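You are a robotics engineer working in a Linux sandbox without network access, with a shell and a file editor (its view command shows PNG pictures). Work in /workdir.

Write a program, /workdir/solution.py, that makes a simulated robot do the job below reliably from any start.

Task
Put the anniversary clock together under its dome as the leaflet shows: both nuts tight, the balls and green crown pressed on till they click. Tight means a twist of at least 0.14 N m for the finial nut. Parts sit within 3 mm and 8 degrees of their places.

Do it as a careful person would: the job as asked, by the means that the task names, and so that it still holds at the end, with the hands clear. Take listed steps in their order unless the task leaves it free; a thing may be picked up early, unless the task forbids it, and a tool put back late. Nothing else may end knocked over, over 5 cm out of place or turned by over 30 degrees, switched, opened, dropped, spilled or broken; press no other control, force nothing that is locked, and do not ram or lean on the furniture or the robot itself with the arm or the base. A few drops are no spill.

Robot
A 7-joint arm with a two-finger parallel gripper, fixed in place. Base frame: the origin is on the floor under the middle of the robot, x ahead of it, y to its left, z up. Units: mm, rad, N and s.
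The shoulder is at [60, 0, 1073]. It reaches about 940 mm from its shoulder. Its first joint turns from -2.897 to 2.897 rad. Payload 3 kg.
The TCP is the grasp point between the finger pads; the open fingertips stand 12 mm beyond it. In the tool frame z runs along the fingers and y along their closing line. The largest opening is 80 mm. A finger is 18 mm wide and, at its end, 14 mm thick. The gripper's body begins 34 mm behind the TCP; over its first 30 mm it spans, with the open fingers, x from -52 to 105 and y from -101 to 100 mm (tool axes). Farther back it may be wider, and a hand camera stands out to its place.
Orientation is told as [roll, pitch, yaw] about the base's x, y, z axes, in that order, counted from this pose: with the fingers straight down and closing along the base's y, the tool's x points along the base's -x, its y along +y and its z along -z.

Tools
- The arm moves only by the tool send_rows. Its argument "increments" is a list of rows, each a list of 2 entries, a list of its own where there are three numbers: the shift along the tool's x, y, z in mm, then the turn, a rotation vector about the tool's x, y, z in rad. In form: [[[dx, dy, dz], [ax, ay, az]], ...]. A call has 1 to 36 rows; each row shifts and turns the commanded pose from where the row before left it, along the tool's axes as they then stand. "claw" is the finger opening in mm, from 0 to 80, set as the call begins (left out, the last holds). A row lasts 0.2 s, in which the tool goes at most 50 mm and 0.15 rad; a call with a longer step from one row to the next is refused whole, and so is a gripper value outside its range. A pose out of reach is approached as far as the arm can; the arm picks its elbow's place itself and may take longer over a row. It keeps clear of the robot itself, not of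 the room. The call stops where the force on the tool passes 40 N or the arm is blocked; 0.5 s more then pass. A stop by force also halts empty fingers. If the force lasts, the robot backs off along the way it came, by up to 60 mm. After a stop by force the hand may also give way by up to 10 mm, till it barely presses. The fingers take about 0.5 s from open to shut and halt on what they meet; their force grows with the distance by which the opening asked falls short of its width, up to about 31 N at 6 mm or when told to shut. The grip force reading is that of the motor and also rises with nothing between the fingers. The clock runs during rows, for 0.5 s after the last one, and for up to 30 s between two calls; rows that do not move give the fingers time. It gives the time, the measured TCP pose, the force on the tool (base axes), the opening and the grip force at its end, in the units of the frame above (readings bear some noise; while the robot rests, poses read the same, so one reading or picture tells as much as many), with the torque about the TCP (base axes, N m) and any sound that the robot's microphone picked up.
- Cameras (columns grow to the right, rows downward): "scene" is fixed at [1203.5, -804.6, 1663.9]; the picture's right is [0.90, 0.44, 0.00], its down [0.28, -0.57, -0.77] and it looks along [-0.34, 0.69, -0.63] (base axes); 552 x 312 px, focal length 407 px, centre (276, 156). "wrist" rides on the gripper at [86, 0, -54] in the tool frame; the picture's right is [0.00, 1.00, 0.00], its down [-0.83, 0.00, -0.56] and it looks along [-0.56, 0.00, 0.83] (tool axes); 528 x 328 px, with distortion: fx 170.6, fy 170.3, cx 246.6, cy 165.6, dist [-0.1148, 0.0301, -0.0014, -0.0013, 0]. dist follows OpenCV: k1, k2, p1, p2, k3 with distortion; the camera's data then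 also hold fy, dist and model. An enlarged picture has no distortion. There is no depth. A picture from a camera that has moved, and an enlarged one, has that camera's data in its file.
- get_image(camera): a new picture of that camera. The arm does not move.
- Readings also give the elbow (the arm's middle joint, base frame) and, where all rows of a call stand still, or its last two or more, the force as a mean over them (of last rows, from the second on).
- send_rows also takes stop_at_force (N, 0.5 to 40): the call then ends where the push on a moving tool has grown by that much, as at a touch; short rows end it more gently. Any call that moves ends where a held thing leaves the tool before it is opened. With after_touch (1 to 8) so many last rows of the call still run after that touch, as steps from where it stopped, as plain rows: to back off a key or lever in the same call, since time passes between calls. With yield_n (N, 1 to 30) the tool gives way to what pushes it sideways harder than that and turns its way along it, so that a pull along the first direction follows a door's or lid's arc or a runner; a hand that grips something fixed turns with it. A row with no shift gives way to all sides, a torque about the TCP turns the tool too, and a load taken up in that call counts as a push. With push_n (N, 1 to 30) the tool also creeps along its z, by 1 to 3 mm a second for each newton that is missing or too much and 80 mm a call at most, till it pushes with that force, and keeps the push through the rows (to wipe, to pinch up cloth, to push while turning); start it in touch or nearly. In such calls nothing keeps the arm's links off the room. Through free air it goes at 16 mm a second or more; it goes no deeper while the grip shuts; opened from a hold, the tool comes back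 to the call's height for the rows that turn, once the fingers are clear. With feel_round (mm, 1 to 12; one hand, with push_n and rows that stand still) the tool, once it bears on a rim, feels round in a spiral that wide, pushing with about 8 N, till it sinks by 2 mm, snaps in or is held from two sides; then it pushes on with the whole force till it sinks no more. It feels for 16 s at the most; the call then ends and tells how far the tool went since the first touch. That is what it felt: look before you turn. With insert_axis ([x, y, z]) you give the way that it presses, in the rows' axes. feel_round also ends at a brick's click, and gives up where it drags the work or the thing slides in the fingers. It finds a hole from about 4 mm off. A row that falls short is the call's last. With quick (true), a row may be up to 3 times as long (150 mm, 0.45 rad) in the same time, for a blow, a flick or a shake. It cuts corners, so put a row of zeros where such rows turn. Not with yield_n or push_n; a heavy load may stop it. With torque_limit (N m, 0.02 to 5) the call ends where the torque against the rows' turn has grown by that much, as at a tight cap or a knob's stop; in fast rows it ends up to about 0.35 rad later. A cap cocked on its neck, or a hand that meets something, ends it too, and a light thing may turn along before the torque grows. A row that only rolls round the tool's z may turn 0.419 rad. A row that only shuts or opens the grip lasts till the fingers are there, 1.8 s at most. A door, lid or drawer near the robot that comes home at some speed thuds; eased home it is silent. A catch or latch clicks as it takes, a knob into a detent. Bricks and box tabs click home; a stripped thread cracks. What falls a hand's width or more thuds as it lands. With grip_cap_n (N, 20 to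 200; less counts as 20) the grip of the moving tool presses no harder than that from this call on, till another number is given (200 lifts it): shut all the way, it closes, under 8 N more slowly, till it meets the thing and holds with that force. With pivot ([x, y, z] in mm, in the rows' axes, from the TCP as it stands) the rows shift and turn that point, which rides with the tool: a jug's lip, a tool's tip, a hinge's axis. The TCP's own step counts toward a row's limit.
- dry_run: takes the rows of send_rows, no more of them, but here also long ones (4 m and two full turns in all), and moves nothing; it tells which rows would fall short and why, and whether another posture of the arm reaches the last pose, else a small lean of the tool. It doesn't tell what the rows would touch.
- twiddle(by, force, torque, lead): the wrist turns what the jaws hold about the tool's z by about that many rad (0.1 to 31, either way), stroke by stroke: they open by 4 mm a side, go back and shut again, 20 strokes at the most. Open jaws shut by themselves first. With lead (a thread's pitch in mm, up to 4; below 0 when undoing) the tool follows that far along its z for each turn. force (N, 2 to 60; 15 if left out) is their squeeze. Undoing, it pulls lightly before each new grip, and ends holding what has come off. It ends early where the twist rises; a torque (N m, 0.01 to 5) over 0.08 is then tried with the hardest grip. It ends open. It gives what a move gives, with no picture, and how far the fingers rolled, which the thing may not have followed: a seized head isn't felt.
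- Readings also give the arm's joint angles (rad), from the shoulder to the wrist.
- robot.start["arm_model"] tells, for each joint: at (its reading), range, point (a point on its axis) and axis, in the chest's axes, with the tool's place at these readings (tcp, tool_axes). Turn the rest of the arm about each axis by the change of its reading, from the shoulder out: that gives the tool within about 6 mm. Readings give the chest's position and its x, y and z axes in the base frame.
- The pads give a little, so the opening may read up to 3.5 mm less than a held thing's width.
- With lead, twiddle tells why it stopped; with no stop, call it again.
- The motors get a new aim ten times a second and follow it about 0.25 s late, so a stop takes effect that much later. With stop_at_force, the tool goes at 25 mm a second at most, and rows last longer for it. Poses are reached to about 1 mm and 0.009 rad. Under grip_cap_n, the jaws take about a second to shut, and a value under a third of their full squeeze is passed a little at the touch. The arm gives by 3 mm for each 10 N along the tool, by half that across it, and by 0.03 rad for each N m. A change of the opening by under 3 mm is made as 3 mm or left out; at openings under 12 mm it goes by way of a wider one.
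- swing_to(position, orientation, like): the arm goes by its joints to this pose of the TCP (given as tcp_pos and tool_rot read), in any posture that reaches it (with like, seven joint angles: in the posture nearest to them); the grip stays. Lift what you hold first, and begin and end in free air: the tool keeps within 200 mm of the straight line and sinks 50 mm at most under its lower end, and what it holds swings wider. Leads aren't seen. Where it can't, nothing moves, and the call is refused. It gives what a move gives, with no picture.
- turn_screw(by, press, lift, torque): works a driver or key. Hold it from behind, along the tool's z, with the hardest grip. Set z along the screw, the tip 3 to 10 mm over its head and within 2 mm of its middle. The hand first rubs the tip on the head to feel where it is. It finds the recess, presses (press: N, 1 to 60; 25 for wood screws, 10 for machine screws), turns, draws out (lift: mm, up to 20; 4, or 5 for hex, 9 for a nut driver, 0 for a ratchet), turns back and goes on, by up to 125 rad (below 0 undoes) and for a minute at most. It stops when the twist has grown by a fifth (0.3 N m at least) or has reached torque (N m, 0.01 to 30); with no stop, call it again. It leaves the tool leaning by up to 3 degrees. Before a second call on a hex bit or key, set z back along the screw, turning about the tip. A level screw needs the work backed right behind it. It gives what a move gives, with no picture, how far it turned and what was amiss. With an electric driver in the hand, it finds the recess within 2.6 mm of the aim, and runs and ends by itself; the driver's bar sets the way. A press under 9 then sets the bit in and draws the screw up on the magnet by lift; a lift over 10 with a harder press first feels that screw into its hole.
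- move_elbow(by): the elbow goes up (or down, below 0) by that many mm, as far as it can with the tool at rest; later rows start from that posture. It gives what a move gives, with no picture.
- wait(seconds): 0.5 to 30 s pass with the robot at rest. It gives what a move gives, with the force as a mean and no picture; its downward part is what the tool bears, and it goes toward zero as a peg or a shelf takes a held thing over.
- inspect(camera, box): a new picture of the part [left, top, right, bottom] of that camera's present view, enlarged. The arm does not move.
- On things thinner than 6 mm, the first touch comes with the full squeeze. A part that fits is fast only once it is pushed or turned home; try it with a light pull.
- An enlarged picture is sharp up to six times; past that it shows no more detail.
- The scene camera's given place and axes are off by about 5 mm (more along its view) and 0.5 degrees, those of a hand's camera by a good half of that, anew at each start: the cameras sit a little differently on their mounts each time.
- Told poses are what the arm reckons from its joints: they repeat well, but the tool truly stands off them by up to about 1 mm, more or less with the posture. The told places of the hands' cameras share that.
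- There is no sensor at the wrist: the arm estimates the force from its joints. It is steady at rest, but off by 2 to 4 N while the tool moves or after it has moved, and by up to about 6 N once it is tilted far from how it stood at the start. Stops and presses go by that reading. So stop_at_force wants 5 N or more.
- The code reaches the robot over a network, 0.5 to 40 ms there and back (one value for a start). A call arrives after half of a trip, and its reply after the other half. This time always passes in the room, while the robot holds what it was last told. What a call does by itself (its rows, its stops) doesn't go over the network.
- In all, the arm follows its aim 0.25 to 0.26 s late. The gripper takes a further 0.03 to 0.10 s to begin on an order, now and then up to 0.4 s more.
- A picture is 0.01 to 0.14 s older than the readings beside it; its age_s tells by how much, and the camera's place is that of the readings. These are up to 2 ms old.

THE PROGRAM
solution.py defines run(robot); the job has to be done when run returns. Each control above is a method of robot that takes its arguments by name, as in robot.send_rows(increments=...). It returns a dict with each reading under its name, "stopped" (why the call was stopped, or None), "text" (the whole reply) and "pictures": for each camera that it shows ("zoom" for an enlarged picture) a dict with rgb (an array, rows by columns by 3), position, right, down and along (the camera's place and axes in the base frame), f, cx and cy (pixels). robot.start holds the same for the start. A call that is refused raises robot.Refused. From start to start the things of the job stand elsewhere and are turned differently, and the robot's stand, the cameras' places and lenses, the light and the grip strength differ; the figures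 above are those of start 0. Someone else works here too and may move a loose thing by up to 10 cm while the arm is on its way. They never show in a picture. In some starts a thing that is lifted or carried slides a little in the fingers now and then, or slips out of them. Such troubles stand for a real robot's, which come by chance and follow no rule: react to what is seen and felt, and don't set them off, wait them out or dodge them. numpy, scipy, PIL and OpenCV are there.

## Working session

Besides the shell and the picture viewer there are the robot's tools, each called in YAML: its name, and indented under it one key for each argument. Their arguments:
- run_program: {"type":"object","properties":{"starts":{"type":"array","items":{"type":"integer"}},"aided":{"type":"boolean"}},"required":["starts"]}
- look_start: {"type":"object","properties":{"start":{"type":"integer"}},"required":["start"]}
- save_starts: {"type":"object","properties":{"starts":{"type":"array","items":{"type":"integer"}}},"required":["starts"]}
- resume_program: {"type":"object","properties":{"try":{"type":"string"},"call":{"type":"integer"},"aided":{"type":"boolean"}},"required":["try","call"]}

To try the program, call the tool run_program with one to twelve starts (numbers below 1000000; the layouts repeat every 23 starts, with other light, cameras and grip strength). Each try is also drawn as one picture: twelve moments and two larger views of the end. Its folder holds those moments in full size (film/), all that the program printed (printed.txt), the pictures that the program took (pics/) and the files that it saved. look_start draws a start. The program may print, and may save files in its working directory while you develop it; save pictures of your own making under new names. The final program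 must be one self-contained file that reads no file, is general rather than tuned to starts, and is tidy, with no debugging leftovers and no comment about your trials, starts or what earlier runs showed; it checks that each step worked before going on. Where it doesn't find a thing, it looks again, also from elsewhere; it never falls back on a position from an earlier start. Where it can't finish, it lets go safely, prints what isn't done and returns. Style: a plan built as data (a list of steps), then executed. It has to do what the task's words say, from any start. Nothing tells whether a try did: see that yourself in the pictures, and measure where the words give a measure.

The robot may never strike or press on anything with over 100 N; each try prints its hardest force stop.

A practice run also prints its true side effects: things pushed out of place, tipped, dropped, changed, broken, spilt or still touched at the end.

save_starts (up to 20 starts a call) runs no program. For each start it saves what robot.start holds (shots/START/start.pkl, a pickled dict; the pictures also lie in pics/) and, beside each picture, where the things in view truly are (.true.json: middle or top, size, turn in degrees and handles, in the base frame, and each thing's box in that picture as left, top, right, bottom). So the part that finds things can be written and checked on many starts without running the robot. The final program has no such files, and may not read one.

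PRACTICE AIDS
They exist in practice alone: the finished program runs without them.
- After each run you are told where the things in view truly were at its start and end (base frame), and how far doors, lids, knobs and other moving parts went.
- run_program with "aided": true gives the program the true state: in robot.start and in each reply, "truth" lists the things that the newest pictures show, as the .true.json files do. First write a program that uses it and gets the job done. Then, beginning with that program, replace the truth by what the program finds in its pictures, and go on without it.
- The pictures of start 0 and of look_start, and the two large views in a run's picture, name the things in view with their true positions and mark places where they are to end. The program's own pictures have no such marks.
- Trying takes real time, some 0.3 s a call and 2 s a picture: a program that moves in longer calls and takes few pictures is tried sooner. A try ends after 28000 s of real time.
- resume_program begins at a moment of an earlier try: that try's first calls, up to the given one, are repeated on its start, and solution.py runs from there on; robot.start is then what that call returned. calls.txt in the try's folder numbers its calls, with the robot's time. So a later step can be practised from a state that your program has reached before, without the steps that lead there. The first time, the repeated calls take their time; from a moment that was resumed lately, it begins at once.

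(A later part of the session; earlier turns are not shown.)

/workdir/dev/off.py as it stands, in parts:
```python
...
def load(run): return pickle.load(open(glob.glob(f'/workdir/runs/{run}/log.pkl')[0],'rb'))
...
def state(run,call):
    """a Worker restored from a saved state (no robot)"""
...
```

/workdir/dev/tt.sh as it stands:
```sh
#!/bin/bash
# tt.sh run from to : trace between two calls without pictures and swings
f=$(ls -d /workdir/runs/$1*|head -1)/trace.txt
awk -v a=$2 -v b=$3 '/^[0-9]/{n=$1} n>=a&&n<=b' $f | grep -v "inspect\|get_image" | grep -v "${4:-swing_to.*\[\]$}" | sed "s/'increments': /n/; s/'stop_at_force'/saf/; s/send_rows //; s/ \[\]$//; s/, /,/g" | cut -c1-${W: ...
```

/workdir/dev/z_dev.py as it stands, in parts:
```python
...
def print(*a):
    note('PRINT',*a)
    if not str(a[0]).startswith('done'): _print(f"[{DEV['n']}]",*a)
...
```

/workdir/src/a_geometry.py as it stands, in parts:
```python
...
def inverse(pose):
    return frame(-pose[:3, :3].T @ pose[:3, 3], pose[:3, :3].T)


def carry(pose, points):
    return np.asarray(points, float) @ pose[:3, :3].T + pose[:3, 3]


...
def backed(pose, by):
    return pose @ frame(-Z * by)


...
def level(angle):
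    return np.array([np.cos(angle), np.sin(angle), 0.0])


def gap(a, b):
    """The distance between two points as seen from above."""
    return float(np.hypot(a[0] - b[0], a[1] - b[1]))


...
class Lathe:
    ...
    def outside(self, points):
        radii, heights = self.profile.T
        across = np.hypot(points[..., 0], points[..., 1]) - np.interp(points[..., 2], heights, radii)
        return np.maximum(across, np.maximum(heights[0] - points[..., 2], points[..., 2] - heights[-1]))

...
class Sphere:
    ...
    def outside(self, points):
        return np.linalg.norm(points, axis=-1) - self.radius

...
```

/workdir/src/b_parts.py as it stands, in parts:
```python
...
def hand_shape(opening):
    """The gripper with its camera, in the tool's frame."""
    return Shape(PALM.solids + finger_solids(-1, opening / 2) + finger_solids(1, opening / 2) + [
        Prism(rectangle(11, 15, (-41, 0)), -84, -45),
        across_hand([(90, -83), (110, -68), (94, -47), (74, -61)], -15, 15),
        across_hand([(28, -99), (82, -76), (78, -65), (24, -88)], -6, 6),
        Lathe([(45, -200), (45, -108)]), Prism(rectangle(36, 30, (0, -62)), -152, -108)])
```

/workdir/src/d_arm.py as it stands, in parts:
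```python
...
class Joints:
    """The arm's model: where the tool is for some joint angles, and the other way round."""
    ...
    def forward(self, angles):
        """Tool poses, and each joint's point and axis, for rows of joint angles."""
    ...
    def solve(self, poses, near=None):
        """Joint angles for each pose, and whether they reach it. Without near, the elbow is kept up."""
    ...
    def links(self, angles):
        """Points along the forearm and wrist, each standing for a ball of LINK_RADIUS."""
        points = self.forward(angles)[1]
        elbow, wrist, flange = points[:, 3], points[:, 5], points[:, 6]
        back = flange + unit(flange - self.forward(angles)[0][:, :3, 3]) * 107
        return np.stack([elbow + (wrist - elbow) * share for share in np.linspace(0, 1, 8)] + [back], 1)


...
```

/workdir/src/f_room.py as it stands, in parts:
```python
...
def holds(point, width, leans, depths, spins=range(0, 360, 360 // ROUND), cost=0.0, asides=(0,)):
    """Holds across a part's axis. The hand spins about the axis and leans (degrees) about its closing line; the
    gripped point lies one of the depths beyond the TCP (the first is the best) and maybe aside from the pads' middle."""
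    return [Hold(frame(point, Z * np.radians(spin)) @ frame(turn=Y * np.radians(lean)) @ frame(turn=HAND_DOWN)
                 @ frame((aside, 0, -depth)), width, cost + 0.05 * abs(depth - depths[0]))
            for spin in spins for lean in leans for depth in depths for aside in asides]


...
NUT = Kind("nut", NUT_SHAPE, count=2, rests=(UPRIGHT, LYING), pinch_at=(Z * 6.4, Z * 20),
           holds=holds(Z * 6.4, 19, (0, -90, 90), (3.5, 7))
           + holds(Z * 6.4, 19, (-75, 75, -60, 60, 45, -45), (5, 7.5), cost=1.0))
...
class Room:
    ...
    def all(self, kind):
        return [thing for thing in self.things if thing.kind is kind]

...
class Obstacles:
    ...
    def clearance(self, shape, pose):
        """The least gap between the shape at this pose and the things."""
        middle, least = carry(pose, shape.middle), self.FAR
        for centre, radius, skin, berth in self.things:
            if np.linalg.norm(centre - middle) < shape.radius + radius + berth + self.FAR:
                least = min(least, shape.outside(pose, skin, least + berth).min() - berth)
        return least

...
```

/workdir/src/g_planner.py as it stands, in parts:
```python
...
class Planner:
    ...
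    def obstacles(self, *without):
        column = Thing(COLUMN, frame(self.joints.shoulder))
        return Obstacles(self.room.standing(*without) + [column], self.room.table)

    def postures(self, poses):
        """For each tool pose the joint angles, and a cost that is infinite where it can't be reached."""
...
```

```bash
cd /workdir && W=260 dev/tt.sh 039_start7 845 938; echo; W=260 dev/tt.sh 039_start7 50 84
```

```text
   # update base 2 True [0.77,0.79] [490.16,621.91,738.03] ERR [0.2,-1.1,-2.5] tilt 0/0 yaw 42/-138.0
   # update nut 2 True [0.73,0.7] [339.01,445.19,747.53] ERR [-0.1,-1.0,-1.5] tilt 90/90 yaw -151/-151.0
   # move nut 0.6s ('cost',2.73,'slide',0,'open',33,33,'take z',[0.62,0.34,-0.71],'put z',[0.69,0.15,-0.71],'in tool',[4.5,0.0,12.0])
853 {n2,'claw': 33.0} -> 1354.1 [328.7,434.6,844.3] [0.002,-0.002,-0.541] F[0.1,-0.1,1.1] w33.1
   # update nut 1 True [0.68] [339.17,444.95,747.63] ERR [0.0,-1.3,-1.4] tilt 90/90 yaw -151/-151.0
856 {n3} -> 1359.2 [313.7,430.8,769.7] [0.0,0.783,-2.637] F[-1.3,0.7,0.7] w33.1
857 {n7,saf: 8.0} -> 1361.1 [328.9,439.6,754.0] [0.0,0.786,-2.637] F[-0.3,1.0,1.2] w33.1
858 {n2,'claw': 0.0} -> 1362.2 [328.8,439.2,754.0] [0.001,0.786,-2.637] F[-0.8,-0.7,3.6] w18.2
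859 {n5} -> 1363.7 [329.2,439.0,803.6] [0.0,0.786,-2.637] F[0.0,-0.1,-0.4] w18.2
   # held nut [0.73] in tool [5.34,0.21,12.81] [-0.71,0.0,-0.7] ERR [-0.3,-1.2,-0.9] tilt 90/90 yaw -174/-65.0
   # move nut 0.1s ('cost',0.88,'slide',0,'open',19,33,'take z',[0.62,0.34,-0.71],'put z',[0.69,0.15,-0.7],'in tool',[5.3,0.2,12.8])
862 swing_to {} -> 1366.8 [355.6,471.3,919.9] [-0.234,0.655,-3.093] F[1.1,-0.4,-0.6] w0.0 ['heard: thud','stopped: the held thing left the tool; the commanded pose is now the measured one']
   # PRINT trouble (screw nut 2 tight): the arm was stopped on its way (the held thing left the tool; the commanded pose is now the measured one)
   # STATE 862
863 {n2,'claw': 80.0} -> 1368.1 [355.7,471.7,920.1] [-0.235,0.655,-3.095] F[1.1,0.2,0.2] w80.0
   # update base 2 True [0.76,0.75] [490.09,621.92,738.31] ERR [0.1,-1.1,-2.2] tilt 0/0 yaw 42/-138.0
   # update nut 2 True [0.74,0.67] [297.96,434.34,747.34] ERR [-0.1,-0.3,-1.7] tilt 90/90 yaw -123/-33.0
   # move nut 0.5s None
   # move nut 1.4s ('cost',0.12,'slide',0.0,'open',33,33,'take z',[-0.0,0.0,-1.0],'put z',[-0.0,0.0,-1.0],'in tool',[-6.4,0.0,3.5])
892 {n2,'claw': 33.0} -> 1395.6 [294.5,420.8,844.5] [0.002,0.002,0.026] F[-1.9,0.6,0.4] w33.4
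   # update nut 1 True [0.75] [297.42,434.39,747.2] ERR [-0.7,-0.2,-1.8] tilt 90/90 yaw -123/-33.0
895 {n3} -> 1398.8 [294.4,429.1,775.8] [0.002,-0.002,0.997] F[-1.9,0.9,0.2] w33.4
896 {n7,saf: 8.0} -> 1400.7 [294.2,429.1,751.2] [0.0,-0.002,0.997] F[-2.0,1.8,2.3] w33.4
897 {n2,'claw': 0.0} -> 1401.8 [294.1,429.2,751.2] [0.0,-0.002,0.997] F[-2.7,0.7,3.4] w16.8
898 {n5} -> 1403.3 [294.1,428.5,800.6] [0.0,-0.002,0.997] F[-0.2,0.3,0.6] w16.8
902 {n4,saf: 8.0} -> 1410.3 [618.0,204.6,759.1] [-0.002,-0.003,0.523] F[-1.0,-0.4,-0.2] w16.8
903 {n1,saf: 8.0} -> 1411.0 [617.9,204.2,760.0] [-0.002,-0.003,0.523] F[-1.2,-0.4,0.3] w16.8
904 {n12,saf: 6.0} -> 1413.9 [617.6,204.6,751.9] [-0.002,-0.003,0.523] F[-2.5,-0.1,0.0] w16.8
905 {n1,saf: 8.0} -> 1414.6 [617.7,204.4,751.2] [0.0,-0.003,0.523] F[-2.1,0.6,0.0] w16.8
906 {n1} -> 1415.3 [617.6,204.4,752.1] [-0.002,-0.003,0.523] F[-1.8,0.7,-0.1] w16.8
   # lower -> -0.18 ERR [-1.0,-1.0,-1.9] tilt 90/90 yaw -33/-60.0
907 {n2,'claw': 33.0} -> 1416.4 [617.6,204.4,752.2] [-0.002,-0.003,0.523] F[-1.8,0.6,0.3] w32.9
908 {n6} -> 1418.1 [617.2,204.3,822.2] [-0.002,-0.003,0.523] F[-1.7,1.0,0.3] w32.9
   # update nut 2 True [0.72,0.77] [623.68,207.52,747.29] ERR [-0.3,-1.0,-1.7] tilt 90/90 yaw -150/-60.0
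   # move nut 0.6s ('cost',3.79,'slide',0,'open',33,26,'take z',[0.43,0.25,-0.87],'put z',[-0.39,0.77,-0.5],'in tool',[-5.5,0.0,10.7])
915 {n2,'claw': 33.0} -> 1427.5 [606.0,198.3,844.5] [-0.003,0.0,-2.794] F[-0.7,0.7,-0.1] w32.9
   # update nut 1 True [0.75] [622.46,207.4,747.26] ERR [-1.5,-1.1,-1.7] tilt 90/90 yaw -150/-60.0
920 {n3} -> 1435.1 [602.8,196.4,775.7] [0.0,-0.525,0.529] F[-1.7,1.1,0.1] w32.9
921 {n7,saf: 8.0} -> 1437.0 [613.8,202.5,754.0] [0.0,-0.525,0.529] F[-0.6,1.0,0.4] w32.9
922 {n2,'claw': 0.0} -> 1438.1 [613.7,202.4,754.0] [0.0,-0.525,0.522] F[-0.7,0.6,-0.6] w16.8
923 {n5} -> 1439.6 [613.2,202.1,803.6] [0.0,-0.523,0.522] F[-1.8,1.4,-1.1] w16.8
   # held nut [0.74] in tool [-5.06,0.21,11.31] [0.86,0.0,-0.51] ERR [-1.4,-0.7,-2.5] tilt 90/90 yaw -153/-60.0
   # move nut 0.1s ('cost',1.29,'slide',0,'open',19,26,'take z',[0.43,0.25,-0.87],'put z',[-0.39,0.77,-0.51],'in tool',[-5.1,0.2,11.3])
   # held nut [0.63] in tool [-4.86,0.26,11.12] [0.86,0.0,-0.51] ERR [0.2,-0.8,-1.0] tilt 0/1 yaw 117/-176.0
   # update base 1 True [0.84] [490.29,621.85,738.6] ERR [0.3,-1.1,-1.9] tilt 0/0 yaw 42/-138.0
932 {n4,saf: 8.0} -> 1450.9 [529.4,647.4,873.9] [0.004,1.039,-1.101] F[-0.8,1.3,-0.3] w16.8
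933 {n1,saf: 8.0} -> 1451.6 [529.1,647.4,873.7] [0.002,1.039,-1.101] F[-1.0,1.3,-0.3] w16.8
934 {n12,saf: 6.0} -> 1454.4 [529.4,648.4,865.5] [-0.004,1.038,-1.107] F[1.5,1.7,0.4] w16.8 ["stopped in row 11: the force on the tool changed by as much as was asked; the commanded pose now lies on the row's line,as far along as the tool got"]
   # lower -> 1.08 ERR [0.4,0.9,-0.3] tilt 0/0 yaw 117/-176.0
   # insert -> True nut [0.36,1.02,1.08]
935 {n2,'claw': 26.0} -> 1455.3 [528.4,647.2,865.7] [-0.004,1.038,-1.107] F[-1.2,0.4,-0.2] w25.8
936 {n6} -> 1457.0 [555.6,593.8,901.0] [-0.004,1.038,-1.108] F[-1.2,2.0,1.0] w25.8
   # height nut 1.0 ERR [0.1,-0.1,-1.4] tilt 0/0 yaw 117/-176.0
   # PRINT trouble (screw nut 2 tight): there is no way to turn the nut
   # STATE 937
   # height nut 0.0 ERR [0.1,-0.1,-0.4] tilt 0/0 yaw 117/-176.0
   # PRINT trouble (screw nut 2 tight): there is no way to turn the nut
   # STATE 938

   # update movement 2 True [0.83,0.65] [650.84,536.32,737.98] ERR [-0.7,-0.7,-1.9] tilt 0/0 yaw -83/-83.0
   # update dome 2 True [0.69,0.74] [723.29,424.94,737.59] ERR [-0.7,-1.1,-2.3] tilt 0/0 yaw 0/-130.0
   # update leaflet 2 True [0.52,0.5] [534.41,784.78,736.98] 
   # move movement 1.5s ('cost',1.72,'slide',0.0,'open',27,27,'take z',[0.25,-0.07,-0.97],'put z',[0.16,-0.2,-0.97],'in tool',[21.1,0.0,83.9])
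51 {n2,'claw': 27.0} -> 62.9 [623.5,542.0,907.8] [0.0,0.302,2.833] F[0.3,1.2,0.0] w27.4
   # update movement 1 True [0.83] [650.96,536.43,738.21] ERR [-0.5,-0.6,-1.7] tilt 0/0 yaw -83/-83.0
   # update dome 1 True [0.79] [727.83,421.8,737.65] ERR [3.8,-4.2,-2.2] tilt 0/0 yaw 0/-130.0
57 {n3} -> 73.1 [643.7,538.0,849.3] [-0.002,-0.26,-0.262] F[-0.9,0.2,1.5] w27.4
58 {n7,saf: 8.0} -> 75.0 [648.8,537.4,824.8] [-0.002,-0.262,-0.262] F[0.9,-0.5,1.0] w27.4
59 {n2,'claw': 0.0} -> 76.1 [649.1,537.8,826.6] [0.0,-0.262,-0.262] F[-1.2,-0.1,3.1] w3.9
60 {n2,'claw': 27.0} -> 77.2 [649.1,537.6,824.4] [0.0,-0.262,-0.262] F[-0.4,-1.2,0.3] w26.9
61 {n5} -> 78.7 [631.2,542.2,892.6] [0.0,-0.262,-0.262] F[0.1,0.4,-0.9] w26.9
   # PRINT trouble (make room round the base): the fingers did not get hold of the movement
   # STATE 61
   # update movement 2 True [0.83,0.67] [651.38,536.55,738.34] ERR [-1.1,-0.5,-1.6] tilt 0/0 yaw -84/-84.0
   # update dome 2 True [0.79,0.71] [724.64,424.35,737.28] ERR [0.6,-1.7,-2.6] tilt 0/0 yaw 0/-130.0
   # update leaflet 2 True [0.53,0.63] [534.56,784.78,737.17] 
   # move movement 1.3s ('cost',1.71,'slide',0.0,'open',27,27,'take z',[0.25,-0.07,-0.97],'put z',[0.16,-0.2,-0.97],'in tool',[21.1,-0.1,83.9])
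72 {n2,'claw': 27.0} -> 91.6 [625.5,544.1,908.2] [-0.002,0.297,2.831] F[0.5,-0.3,-1.0] w26.9
   # update movement 1 True [0.82] [650.67,536.77,738.34] ERR [-1.8,-0.3,-1.6] tilt 0/0 yaw -85/-84.0
   # update dome 1 True [0.72] [720.44,426.41,737.98] ERR [-3.6,0.4,-1.9] tilt 0/0 yaw 0/-130.0
78 {n3} -> 101.8 [643.2,538.6,849.4] [-0.002,-0.264,-0.258] F[-0.1,0.6,0.8] w26.9
79 {n7,saf: 8.0} -> 103.7 [649.8,536.8,824.5] [-0.002,-0.264,-0.258] F[-0.2,0.2,0.2] w26.9
80 {n2,'claw': 0.0} -> 104.8 [649.8,536.8,826.8] [0.0,-0.264,-0.258] F[-0.4,-1.8,4.0] w4.1
81 {n2,'claw': 27.0} -> 106.3 [649.8,536.7,826.7] [-0.002,-0.264,-0.258] F[0.7,0.0,-0.6] w27.1
82 {n5} -> 107.8 [631.8,541.6,892.0] [-0.002,-0.264,-0.258] F[-1.0,-1.0,0.1] w27.1
   # PRINT trouble (make room round the base): the fingers did not get hold of the movement
   # STATE 82
```

View /workdir/runs/039_start1/film.png

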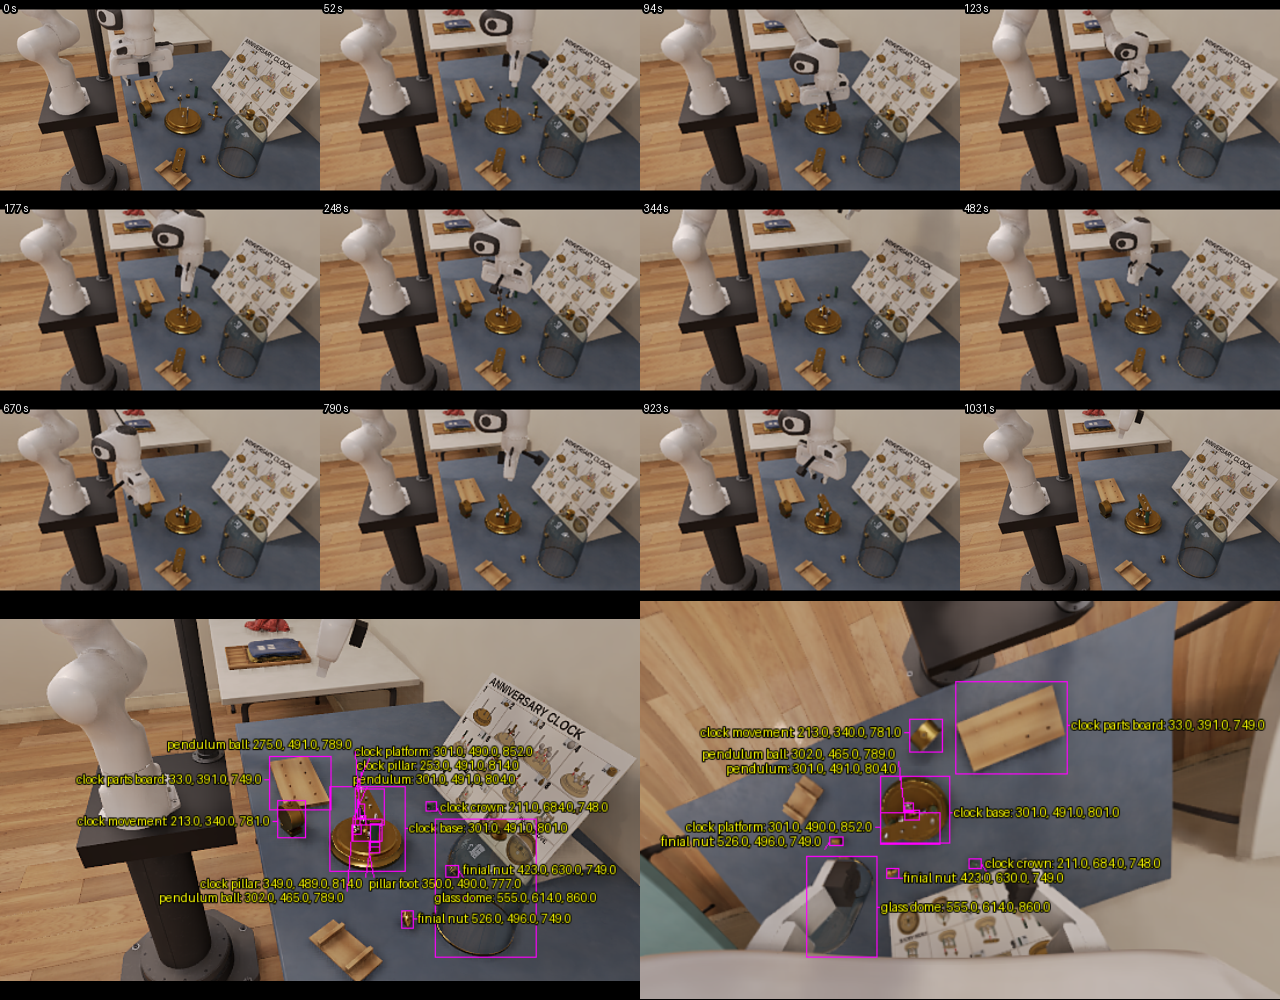

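```bash
cd /workdir && grep -n "passed its limit\|leant\|blocked" runs/03[4-9]*/trace.txt | cut -c1-280 | grep -v 039_start1/ | head -20; echo; grep -h "twiddle" runs/03[4-9]*/trace.txt | grep -v "hold nothing" | sed "s/'force': 15, 'torque': 0.2, 'lead': 1.0//; s/, /,/g; s/the twist at the wrist rose to the torque asked for/TORQUE/" | cut -c1-200
```

```text
runs/036_start15/trace.txt:299:255 send_rows {'increments': 2, 'claw': 33.0} -> 356.1 [405.2, -335.6, 754.0] [-0.003, 0.176, -0.782] F[0.3, -0.9, 0.2] w32.6 ['stopped in row 1: the force on the tool passed its limit at 40 N (the readings are from after the stop); the commanded po
runs/037_start1/trace.txt:851:604 send_rows {'increments': 36} -> 1094.9 [-303.5, 342.8, 974.8] [0.028, -0.035, 2.451] F[-1.5, -0.5, -3.2] w23.9 ['stopped in row 16: the force on the tool passed its limit at 53 N (the readings are from after the stop); the commanded pose is now t
runs/037_start1/trace.txt:852:   # PRINT trouble (screw nut 2 tight): the arm was stopped on its way (stopped in row 16: the force on the tool passed its limit at 53 N (the readings are from after the stop); the commanded pose is now the measured one)
runs/038_start13/trace.txt:641:443 send_rows {'increments': 2, 'claw': 0.0} -> 561.3 [554.9, -238.6, 797.2] [0.002, -0.002, 0.525] F[-0.8, -0.4, 0.3] w15.1 ['stopped in row 2: the force on the tool passed its limit at 40 N (the readings are from after the stop); the commanded pos
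runs/039_start0/trace.txt:807:574 send_rows {'increments': 2, 'claw': 0.0} -> 836.1 [894.1, -207.4, 760.5] [-0.007, 0.532, 2.88] F[-1.1, -1.2, 1.1] w0.0 ['stopped in row 1: the force on the tool passed its limit at 40 N (the readings are from after the stop); the commanded pose i
runs/039_start15/trace.txt:988:754 send_rows {'increments': 7, 'stop_at_force': 8.0} -> 1106.4 [473.0, 732.2, 755.5] [0.002, 0.522, -2.094] F[2.4, 0.0, 0.6] w35.0 ['stopped in row 7: the force on the tool passed its limit at 40 N (the readings are from after the stop); the comman

561 twiddle {'by': 25,} -> 820.7 [564.1,323.0,864.5] [-0.003,-0.012,-1.77] F[-0.5,-1.9,-0.1] w29.4 ['fingers rolled: 20.595','strokes: 7']
562 twiddle {'by': 31,} -> 895.4 [564.3,323.4,862.2] [-0.002,0.005,0.813] F[0.2,-0.4,1.2] w28.5 ['fingers rolled: 16.895','strokes: 8','stopped: TORQUE']
849 twiddle {'by': 25,} -> 1293.3 [465.2,383.2,866.1] [-0.004,0.0,-1.686] F[-0.3,-0.3,1.8] w29.7 ['fingers rolled: 19.199','strokes: 7']
850 twiddle {'by': 31,} -> 1371.3 [464.4,383.1,863.2] [-0.002,0.002,-0.518] F[-0.5,-0.4,1.0] w28.2 ['fingers rolled: 18.256','strokes: 8','stopped: TORQUE']
538 twiddle {'by': 25,} -> 789.4 [575.8,150.8,867.2] [-0.003,0.005,-2.113] F[-0.2,-0.9,0.1] w28.2 ['fingers rolled: 20.071','strokes: 7']
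539 twiddle {'by': 31,} -> 871.2 [575.9,149.6,863.9] [0.0,0.003,0.157] F[-1.4,-0.4,1.0] w27.8 ['fingers rolled: 17.558','strokes: 9','stopped: TORQUE']
593 twiddle {'by': 25,} -> 1003.2 [585.3,245.1,865.6] [-0.007,0.005,-1.943] F[-1.1,-0.6,0.5] w28.3 ['fingers rolled: 18.85','strokes: 7']
594 twiddle {'by': 31,} -> 1078.7 [584.0,247.2,863.4] [0.005,0.012,-1.192] F[-0.3,-1.1,1.4] w28.5 ['fingers rolled: 18.256','strokes: 8','stopped: TORQUE']
481 twiddle {'by': 25,} -> 723.0 [211.1,480.3,867.6] [0.002,0.016,-0.586] F[-0.6,0.2,0.4] w28.1 ['fingers rolled: 18.151','strokes: 7']
482 twiddle {'by': 31,} -> 790.0 [210.9,480.5,864.4] [0.014,0.007,-0.421] F[0.0,-0.1,0.6] w28.1 ['fingers rolled: 18.675','strokes: 7']
483 twiddle {'by': 31,} -> 847.9 [210.7,480.8,863.9] [-0.007,-0.004,2.313] F[0.4,-0.7,-0.1] w28.3 ['fingers rolled: 10.873','strokes: 6','stopped: TORQUE']
559 twiddle {'by': 25,} -> 1011.3 [211.2,381.7,866.6] [0.009,-0.007,-0.429] F[1.0,-0.4,-0.3] w28.1 ['fingers rolled: 20.071','strokes: 7']
560 twiddle {'by': 31,} -> 1092.8 [211.5,381.2,864.0] [-0.01,-0.011,1.293] F[0.7,-1.5,0.1] w28.1 ['fingers rolled: 17.785','strokes: 9','stopped: TORQUE']
557 twiddle {'by': 25,} -> 931.5 [249.9,489.5,865.9] [-0.002,0.005,-0.855] F[-1.4,0.7,0.6] w28.3 ['fingers rolled: 19.024','strokes: 7']
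558 twiddle {'by': 31,} -> 998.5 [249.6,489.3,863.9] [0.007,0.01,-0.513] F[-0.4,-0.3,-0.4] w28.3 ['fingers rolled: 18.5','strokes: 7']
559 twiddle {'by': 31,} -> 1017.7 [250.0,489.0,864.1] [-0.004,-0.009,2.291] F[-1.9,0.3,-0.6] w28.3 ['fingers rolled: 0.209','strokes: 2','stopped: TORQUE']
637 twiddle {'by': 25,} -> 1029.5 [460.3,538.2,865.5] [0.011,0.01,-1.209] F[-1.1,-3.2,-1.4] w29.4 ['fingers rolled: 18.675','strokes: 7']
638 twiddle {'by': 31,} -> 1098.2 [460.2,537.0,862.6] [0.003,0.004,-1.215] F[0.2,-1.8,-0.5] w29.3 ['fingers rolled: 18.85','strokes: 7']
639 twiddle {'by': 31,} -> 1117.8 [459.9,537.5,862.5] [0.0,-0.014,1.285] F[-1.7,-1.8,1.0] w28.3 ['fingers rolled: 0.384','strokes: 2','stopped: TORQUE']
569 twiddle {'by': 25,} -> 831.9 [448.3,487.1,865.4] [-0.007,0.012,-1.447] F[-0.5,0.9,-1.3] w29.4 ['fingers rolled: 18.5','strokes: 7']
570 twiddle {'by': 31,} -> 900.0 [447.8,486.9,863.1] [-0.004,0.026,-1.457] F[0.0,-0.1,-0.5] w29.2 ['fingers rolled: 18.85','strokes: 7']
571 twiddle {'by': 31,} -> 919.1 [447.9,486.9,863.2] [0.012,-0.023,1.41] F[0.4,0.8,1.5] w28.3 ['fingers rolled: 0.192','strokes: 2','stopped: TORQUE']
618 twiddle {'by': 25,} -> 1040.7 [512.1,558.1,866.6] [0.009,0.012,-1.18] F[-0.1,0.1,-1.4] w29.4 ['fingers rolled: 20.071','strokes: 7']
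619 twiddle {'by': 31,} -> 1114.6 [512.2,558.2,864.2] [0.005,-0.007,0.239] F[-1.2,0.5,0.9] w29.2 ['fingers rolled: 18.256','strokes: 8','stopped: TORQUE']
573 twiddle {'by': 25,} -> 810.2 [630.0,-281.3,863.8] [-0.002,0.005,-2.705] F[0.0,-0.3,-1.5] w28.3 ['fingers rolled: 20.769','strokes: 8']
574 twiddle {'by': 31,} -> 883.2 [629.4,-280.1,862.5] [0.0,-0.004,-0.318] F[-0.1,-1.0,-1.9] w28.6 ['fingers rolled: 17.349','strokes: 8','stopped: TORQUE']
642 twiddle {'by': 25,} -> 1043.5 [726.6,-279.8,865.7] [-0.002,0.002,-2.386] F[0.0,0.1,-1.0] w29.3 ['fingers rolled: 18.326','strokes: 7']
643 twiddle {'by': 31,} -> 1109.8 [726.5,-279.6,863.0] [-0.004,0.011,-2.4] F[0.2,-0.2,-0.9] w28.3 ['fingers rolled: 18.85','strokes: 7']
644 twiddle {'by': 31,} -> 1130.8 [725.8,-280.3,863.0] [0.0,-0.007,0.557] F[-0.1,-0.7,-1.3] w27.7 ['fingers rolled: 1.082','strokes: 2','stopped: TORQUE']
597 twiddle {'by': 25,} -> 850.8 [460.5,538.4,866.8] [0.007,0.009,-1.187] F[-1.0,-0.8,0.0] w29.3 ['fingers rolled: 18.675','strokes: 7']
598 twiddle {'by': 31,} -> 917.4 [460.7,538.8,863.6] [0.005,0.002,-1.201] F[-0.7,-1.3,1.6] w29.1 ['fingers rolled: 18.85','strokes: 7']
599 twiddle {'by': 31,} -> 937.2 [460.5,538.7,863.4] [0.002,-0.011,1.345] F[-3.0,-0.1,-1.4] w28.2 ['fingers rolled: 0.384','strokes: 2','stopped: TORQUE']
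658 twiddle {'by': 25,} -> 1087.7 [529.5,464.4,863.0] [0.004,0.011,-1.464] F[-2.2,-0.6,-0.4] w28.3 ['fingers rolled: 20.246','strokes: 7']
659 twiddle {'by': 31,} -> 1146.4 [528.9,465.9,862.6] [0.009,0.0,-1.475] F[-0.6,-2.5,-2.5] w28.3 ['fingers rolled: 15.708','strokes: 6']
660 twiddle {'by': 31,} -> 1169.0 [528.9,464.4,862.6] [0.004,-0.012,0.386] F[-0.8,-0.6,-2.3] w28.5 ['fingers rolled: 2.182','strokes: 3','stopped: TORQUE']
724 twiddle {'by': 25,} -> 1111.3 [696.1,318.8,862.8] [-0.005,-0.005,-1.677] F[-0.8,-1.6,0.4] w28.3 ['fingers rolled: 18.675','strokes: 7']
725 twiddle {'by': 31,} -> 1153.5 [699.6,315.0,862.1] [-0.004,0.005,1.459] F[-1.5,-1.6,0.9] w0.0 ['fingers rolled: 3.142','strokes: 2','stopped: the grip shut on nothing']
796 twiddle {'by': 25,} -> 1338.0 [747.6,247.0,865.5] [-0.009,0.007,-1.546] F[0.2,-0.8,-1.4] w28.3 ['fingers rolled: 20.071','strokes: 7']
797 twiddle {'by': 31,} -> 1412.8 [747.5,246.6,863.2] [0.005,0.007,0.379] F[0.0,-1.2,1.3] w28.3 ['fingers rolled: 17.802','strokes: 8','stopped: TORQUE']
973 twiddle {'by': 25,} -> 1459.7 [539.4,299.9,865.6] [-0.007,0.007,-1.85] F[0.8,-1.0,0.3] w28.4 ['fingers rolled: 18.85','strokes: 7']
974 twiddle {'by': 31,} -> 1527.4 [539.4,299.7,862.6] [-0.002,0.007,-1.865] F[0.1,-1.4,-0.3] w28.4 ['fingers rolled: 18.85','strokes: 7']
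975 twiddle {'by': 31,} -> 1546.3 [539.5,300.0,862.5] [0.0,-0.011,1.087] F[1.4,1.0,-0.8] w28.4 ['fingers rolled: 0.035','strokes: 2','stopped: TORQUE']
1030 twiddle {'by': 25,} -> 1683.2 [539.5,202.0,864.9] [-0.009,0.002,-2.023] F[1.1,-0.8,0.4] w29.3 ['fingers rolled: 20.071','strokes: 7']
1031 twiddle {'by': 31,} -> 1758.5 [538.0,202.1,862.5] [0.0,0.009,-0.358] F[1.1,0.0,0.0] w28.4 ['fingers rolled: 17.82','strokes: 8','stopped: TORQUE']
748 twiddle {'by': 25,} -> 1023.5 [674.3,187.7,865.1] [-0.003,0.004,-1.946] F[-0.3,-1.3,-0.1] w28.4 ['fingers rolled: 20.42','strokes: 7']
749 twiddle {'by': 31,} -> 1098.9 [674.4,187.0,862.5] [0.005,0.016,0.101] F[1.5,-1.1,-0.2] w28.6 ['fingers rolled: 17.366','strokes: 8','stopped: TORQUE']
820 twiddle {'by': 25,} -> 1248.3 [611.6,261.6,865.0] [-0.002,0.003,-1.825] F[0.6,-0.8,-0.6] w28.4 ['fingers rolled: 19.024','strokes: 7']
821 twiddle {'by': 31,} -> 1329.6 [610.7,261.1,862.6] [0.0,0.0,-0.909] F[1.1,-0.8,0.0] w28.2 ['fingers rolled: 18.256','strokes: 9','stopped: TORQUE']
674 twiddle {'by': 25,} -> 970.0 [582.6,377.9,867.0] [-0.012,0.006,-1.639] F[-0.1,0.3,-0.4] w28.1 ['fingers rolled: 20.42','strokes: 7']
675 twiddle {'by': 31,} -> 1051.1 [583.1,377.6,865.4] [0.011,0.002,0.864] F[-0.3,-1.0,0.7] w28.1 ['fingers rolled: 17.104','strokes: 9','stopped: TORQUE']
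774 twiddle {'by': 25,} -> 1226.5 [519.4,449.6,867.9] [-0.012,0.005,-1.556] F[-2.1,-0.5,-0.2] w29.2 ['fingers rolled: 19.024','strokes: 7']
775 twiddle {'by': 31,} -> 1301.8 [517.4,450.2,866.4] [0.005,0.014,-0.492] F[-1.5,0.1,-1.5] w29.2 ['fingers rolled: 18.256','strokes: 8','stopped: TORQUE']
833 twiddle {'by': 25,} -> 1239.3 [454.9,590.7,865.3] [0.0,-0.012,-1.106] F[-1.1,0.4,0.1] w28.3 ['fingers rolled: 18.326','strokes: 7']
834 twiddle {'by': 31,} -> 1307.5 [454.7,590.4,862.5] [-0.009,-0.007,-1.107] F[-0.5,0.6,2.1] w28.3 ['fingers rolled: 18.85','strokes: 7']
835 twiddle {'by': 31,} -> 1327.8 [454.6,590.3,862.5] [0.005,0.002,1.568] F[-0.1,-1.0,-0.3] w28.3 ['fingers rolled: 0.192','strokes: 2','stopped: TORQUE']
```

```bash
cd /workdir && cat > dev/t6.py <<'EOF'
exec(open('/workdir/dev/off.py').read())
w=state('039_start1',605)
print(w.arm.angles,w.arm.reply['elbow'],w.arm.pose[:3,3])
P=backed(w.arm.pose,-70)
a=w.arm.joints.solve(P,w.arm.angles)[0]
pose,pts,axes=w.arm.joints.forward(a)
print(a);print(pts[0]);print(axes[0]);print(pose[0])
L=w.arm.joints.links(a)[0];print(L)
for t in w.room.things:
    sk=carry(t.pose,t.kind.shape.skin)
    d=cdist(L,sk);i,j=np.unravel_index(d.argmin(),d.shape)
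    print(t.kind.name,t.middle,'link',i,d.min().round(0),sk[j],'hand',hand_shape(33).outside(P,sk).min().round(0), carry(inverse(P),sk[np.argmin(hand_shape(33).outside(P,sk))]))
print(w.arm.joints.low,w.arm.joints.high)
EOF
OMP_NUM_THREADS=1 python3 dev/t6.py; sed -n 600,606p runs/039_start1/calls.txt | cut -c1-400
```

```text
[ 1.22  0.73  0.02  1.73 -1.26  0.76 -0.98] [151.9, 255.9, 1254.3] [355.8 630.4 829.3]
[[ 1.16  0.89  0.01  1.58 -1.31  0.71 -0.99]]
[[  60.1    -0.1  1073.1 ]
 [  60.1    -0.1  1073.1 ]
 [ 158.91  223.96 1272.83]
 [ 179.28  271.98 1208.88]
 [ 298.74  550.82  959.46]
 [ 298.74  550.82  959.46]
 [ 334.6   628.46  850.48]]
[[ 0.    0.    1.  ]
 [-0.92  0.4   0.  ]
 [ 0.31  0.71  0.63]
 [-0.92  0.4   0.01]
 [ 0.24  0.57 -0.78]
 [-0.54 -0.59 -0.6 ]
 [ 0.71  0.06 -0.7 ]]
[[  0.7    0.08   0.71 405.25]
 [  0.05  -1.     0.06 634.75]
 [  0.71  -0.01  -0.7  779.99]
 [  0.     0.     0.     1.  ]]
[[ 179.28  271.98 1208.88]
 [ 196.35  311.82 1173.25]
 [ 213.41  351.65 1137.62]
 [ 230.48  391.48 1101.98]
 [ 247.54  431.32 1066.35]
 [ 264.61  471.15 1030.72]
 [ 281.68  510.98  995.09]
 [ 298.74  550.82  959.46]
 [ 259.    621.74  925.9 ]]
base [301.75 490.6  800.05] link 7 123.0 [254.68 493.   860.55] hand 26.0 [-43.21 125.65 -32.27]
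board [ 33.4  389.76 748.  ] link 8 274.0 [141.23 448.9  749.2 ] hand 164.0 [-215.96  165.48 -176.66]
leaflet [281.03 815.56 872.78] link 8 192.0 [248.91 780.98 819.95] hand 29.0 [ -29.95 -128.53   -4.66]
dome [554.19 613.87 859.56] link 7 206.0 [490.89 599.32 902.35] hand 30.0 [78.57  5.05 42.02]
rest [556.65 370.22 747.94] link 7 340.0 [508.84 377.87 756.44] hand 127.0 [ 88.09 229.02 138.61]
movement [214.27 340.18 780.87] link 6 247.0 [222.71 360.5  808.31] hand 152.0 [-131.84  253.98 -138.24]
platform [301.75 490.6  851.55] link 7 117.0 [289.12 492.13 858.55] hand 16.0 [ -34.15  117.66 -127.64]
pillar [349.74 489.75 813.55] link 7 135.0 [344.25 495.43 844.55] hand 30.0 [  0.   131.71 -92.95]
pillar [253.76 491.45 813.55] link 7 133.0 [257.83 498.22 844.55] hand 30.0 [ -82.05  130.11 -135.83]
pendulum [301.9  491.31 803.54] link 7 139.0 [301.79 494.3  832.44] hand 25.0 [ -45.47  127.24 -115.04]
foot [253.76 491.45 776.55] link 8 187.0 [253.94 501.95 782.55] hand 52.0 [-103.71  130.07 -110.71]
crown [211.79 685.14 747.05] link 8 180.0 [221.31 673.86 757.37] hand 89.0 [-141.47  -56.32 -107.9 ]
nut [524.86 497.1  748.76] link 7 296.0 [510.23 501.05 758.44] hand 69.0 [ 50.76 145.65  80.75]
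ball [327.93 491.72 787.89] link 7 174.0 [326.27 494.83 797.04] hand 26.0 [-50.27 128.21 -69.55]
ball [275.94 490.91 787.78] link 7 173.0 [276.79 493.79 797.11] hand 30.0 [ -82.32  131.68 -105.83]
nut [423.85 630.24 748.89] link 8 231.0 [408.79 629.37 750.27] hand 13.0 [-12.92   5.99  24.62]
ball [301.53 517.32 787.85] link 7 165.0 [301.3  519.3  797.44] hand 30.0 [-82.01 109.35 -83.16]
ball [302.34 465.32 787.83] link 7 182.0 [302.39 469.45 796.71] hand 49.0 [-74.85 151.19 -88.95]
foot [349.74 489.75 776.55] link 7 190.0 [344.85 499.04 782.82] hand 28.0 [-44.42 129.84 -50.83]
[-2.79 -1.66 -2.79  0.6  -2.79 -0.51 -3.58] [2.79 1.66 2.79 2.97 2.79 3.05 2.01]
600 774.0 s send_rows
601 775.8 s swing_to
602 775.8 s inspect
603 777.2 s send_rows
604 778.4 s send_rows
605 779.9 s send_rows
606 781.0 s swing_to
```

```bash
cd /workdir && cat > dev/t7.py <<'EOF'
exec(open('/workdir/dev/off.py').read())
w=state('039_start7',937)
nut=[n for n in w.room.all(NUT) if n.built and not n.fast][0]
H=holds(Z*6.4,19,(0,),(7,))
poses=nut.pose@np.array([h.pose for h in H])
a,c=w.planner.postures(poses)
print(np.c_[a,c][::3])
o=w.planner.obstacles(nut)
print([round(o.clearance(hand_shape(33),p)) for p in poses])
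print(w.arm.joints.solve([backed(poses[0],70),poses[0]]))
print(w.S['start']['arm_model'])
# all layouts: distances of the rods from the shoulder, and to dome and leaflet
for s in range(46,69):
    f=glob.glob(f'/workdir/shots/{s}/pics/*scene*.true.json')
    T=json.load(open(f[0])) if f else None
    if s==46: print(T if T is None else str(T)[:600])
EOF
OMP_NUM_THREADS=1 python3 dev/t7.py; ls shots | head -50 | tr '\n' ' '; ls shots/46 shots/46/*
```

```text
[[ 0.95  1.19  0.    0.69  0.    1.26 -1.09  0.79]
 [ 0.95  1.19  0.    0.69  0.    1.26 -1.87  0.79]
 [ 0.95  1.19  0.    0.69  0.    1.26 -2.66  0.78]
 [ 0.95  1.19  0.    0.69  0.    1.26 -3.44  1.34]
 [ 0.95  1.19 -0.    0.69  0.    1.26  2.01   inf]
 [ 0.95  1.19  0.    0.69  0.    1.26  1.27  0.79]
 [ 0.95  1.19  0.    0.69  0.    1.26  0.48  0.79]
 [ 0.95  1.19  0.    0.69  0.    1.26 -0.3   0.79]]
[1, 2, 1, 6, 9, 9, 9, 9, 9, 9, 9, 6, 1, 2, 1, 6, 9, 9, 9, 9, 9, 9, 9, 6]
(array([[ 0.95,  1.15,  0.  ,  0.6 ,  0.  ,  1.41, -1.09],
       [ 0.95,  1.19,  0.  ,  0.69,  0.  ,  1.26, -1.09]]), array([False,  True]))
{'at': [0.73112, -0.32254, 0.01239, 2.41606, 0.00419, 1.04929, 0.74002], 'range': [[-2.86234, 2.86234], [-1.72788, 1.72788], [-2.86234, 2.86234], [0.10472, 3.03687], [-2.86234, 2.86234], [-0.57596, 3.12414], [-3.64774, 2.07694]], 'point': [[60.0, 0.0, 0.0], [60.0, 0.0, 0.0], [-14.6, -66.9, 299.7], [43.0, -13.9, 325.9], [318.7, 238.7, 205.6], [318.7, 238.7, 205.6], [383.6, 298.0, 98.5]], 'axis': [[0.0, 0.0, 1.0], [-0.6677, 0.7444, 0.0], [-0.2359, -0.2116, 0.9485], [-0.6764, 0.7365, -0.0039], [0.6395, 0.5846, -0.4993], [-0.6749, 0.7379, -0.0004], [-0.0007, -0.0011, -1.0]], 'slides': [False, False, False, False, False, False, False], 'tcp': [383.5, 297.9, -1.5], 'tool_axes': [[-1.0, -0.0008, 0.0007], [-0.0008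, 1.0, -0.0011], [-0.0007, -0.0011, -1.0]]}
None
0 1 10 11 12 13 14 15 16 17 18 19 2 20 21 22 23 24 3 4 5 6 7 8 9 ls: cannot access 'shots/46': No such file or directory
ls: cannot access 'shots/46/*': No such file or directory
```

```bash
cd /workdir && cat > dev/t7.py <<'EOF'
exec(open('/workdir/dev/off.py').read())
for s in range(0,23):
    T=[]
    for f in glob.glob(f'/workdir/shots/{s}/**/*.true.json',recursive=True):
        d=json.load(open(f));T+=d if isinstance(d,list) else d.get('things',list(d.values())[0])
    st=pickle.load(open(f'/workdir/shots/{s}/start.pkl','rb'))
    g=lambda n:[t for t in T if t['name']==n]
    if s==0: print(T[0])
    b=g('clock base')[0];c=np.array(b['centre']);rods=[c+k*48*level(np.radians(b['yaw'])) for k in(-1,1)]
    sh=Joints(st).shoulder
    dome=g('glass dome');lf=g('clock leaflet')
    print(s,sh,'base',round(gap(c,sh)),'rods',[round(gap(r,sh)) for r in rods],'dome to rod',dome and round(min(gap(r,dome[0]['centre']) for r in rods)),'leaflet',lf and round(min(gap(r,lf[0]['centre']) for r in rods)))
EOF
OMP_NUM_THREADS=1 python3 dev/t7.py
```

```text
{'name': 'clock base', 'centre': [721.0, 271.0, 801.0], 'size': [164.0, 164.0, 121.0], 'yaw': 122.0, 'tilt': 0, 'foot_top_z': [740.0, 861.0], 'box': [197, 234, 240, 282]}
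0 [  60.      0.11 1073.  ] base 714 rods [724, 708] dome to rod 172 leaflet []
1 [  60.1    -0.11 1073.1 ] base 546 rods [526, 568] dome to rod 241 leaflet []
2 [  60.     0.  1072.9] base 624 rods [610, 641] dome to rod 203 leaflet []
3 [  60.2    -0.09 1072.8 ] base 663 rods [670, 659] dome to rod 370 leaflet []
4 [  59.8    0.1 1073. ] base 641 rods [641, 644] dome to rod 342 leaflet []
5 [  60.2    0.1 1073. ] base 557 rods [537, 579] dome to rod 407 leaflet []
6 [  59.9    -0.09 1072.9 ] base 640 rods [669, 613] dome to rod 317 leaflet []
7 [  60.      0.11 1073.1 ] base 758 rods [805, 712] dome to rod 303 leaflet []
8 [  59.8   -0.3 1073. ] base 458 rods [414, 504] dome to rod 445 leaflet []
9 [  60.1   -0.1 1072.9] base 554 rods [558, 553] dome to rod 393 leaflet []
10 [  60.      0.01 1073.  ] base 672 rods [719, 624] dome to rod 342 leaflet []
11 [  59.9    0.1 1072.9] base 668 rods [685, 654] dome to rod 375 leaflet []
12 [  59.8    -0.09 1073.  ] base 639 rods [593, 686] dome to rod 334 leaflet []
13 [  60.1    0.  1073. ] base 680 rods [724, 637] dome to rod 341 leaflet []
14 [  60.1   -0.2 1072.9] base 550 rods [539, 565] dome to rod 331 leaflet []
15 [  60.      0.08 1073.  ] base 541 rods [565, 521] dome to rod 400 leaflet []
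16 [  60.3    -0.09 1073.  ] base 673 rods [710, 637] dome to rod 387 leaflet []
17 [  60.     -0.19 1073.  ] base 711 rods [728, 696] dome to rod 305 leaflet []
18 [  59.9    0.  1073. ] base 706 rods [677, 738] dome to rod 159 leaflet []
19 [  60.1    0.  1073.2] base 582 rods [582, 586] dome to rod 358 leaflet []
20 [  60.1     0.01 1073.  ] base 580 rods [599, 564] dome to rod 364 leaflet []
21 [  59.8     0.11 1072.9 ] base 459 rods [413, 505] dome to rod 440 leaflet []
22 [  60.      0.01 1073.  ] base 587 rods [571, 607] dome to rod 372 leaflet []
```

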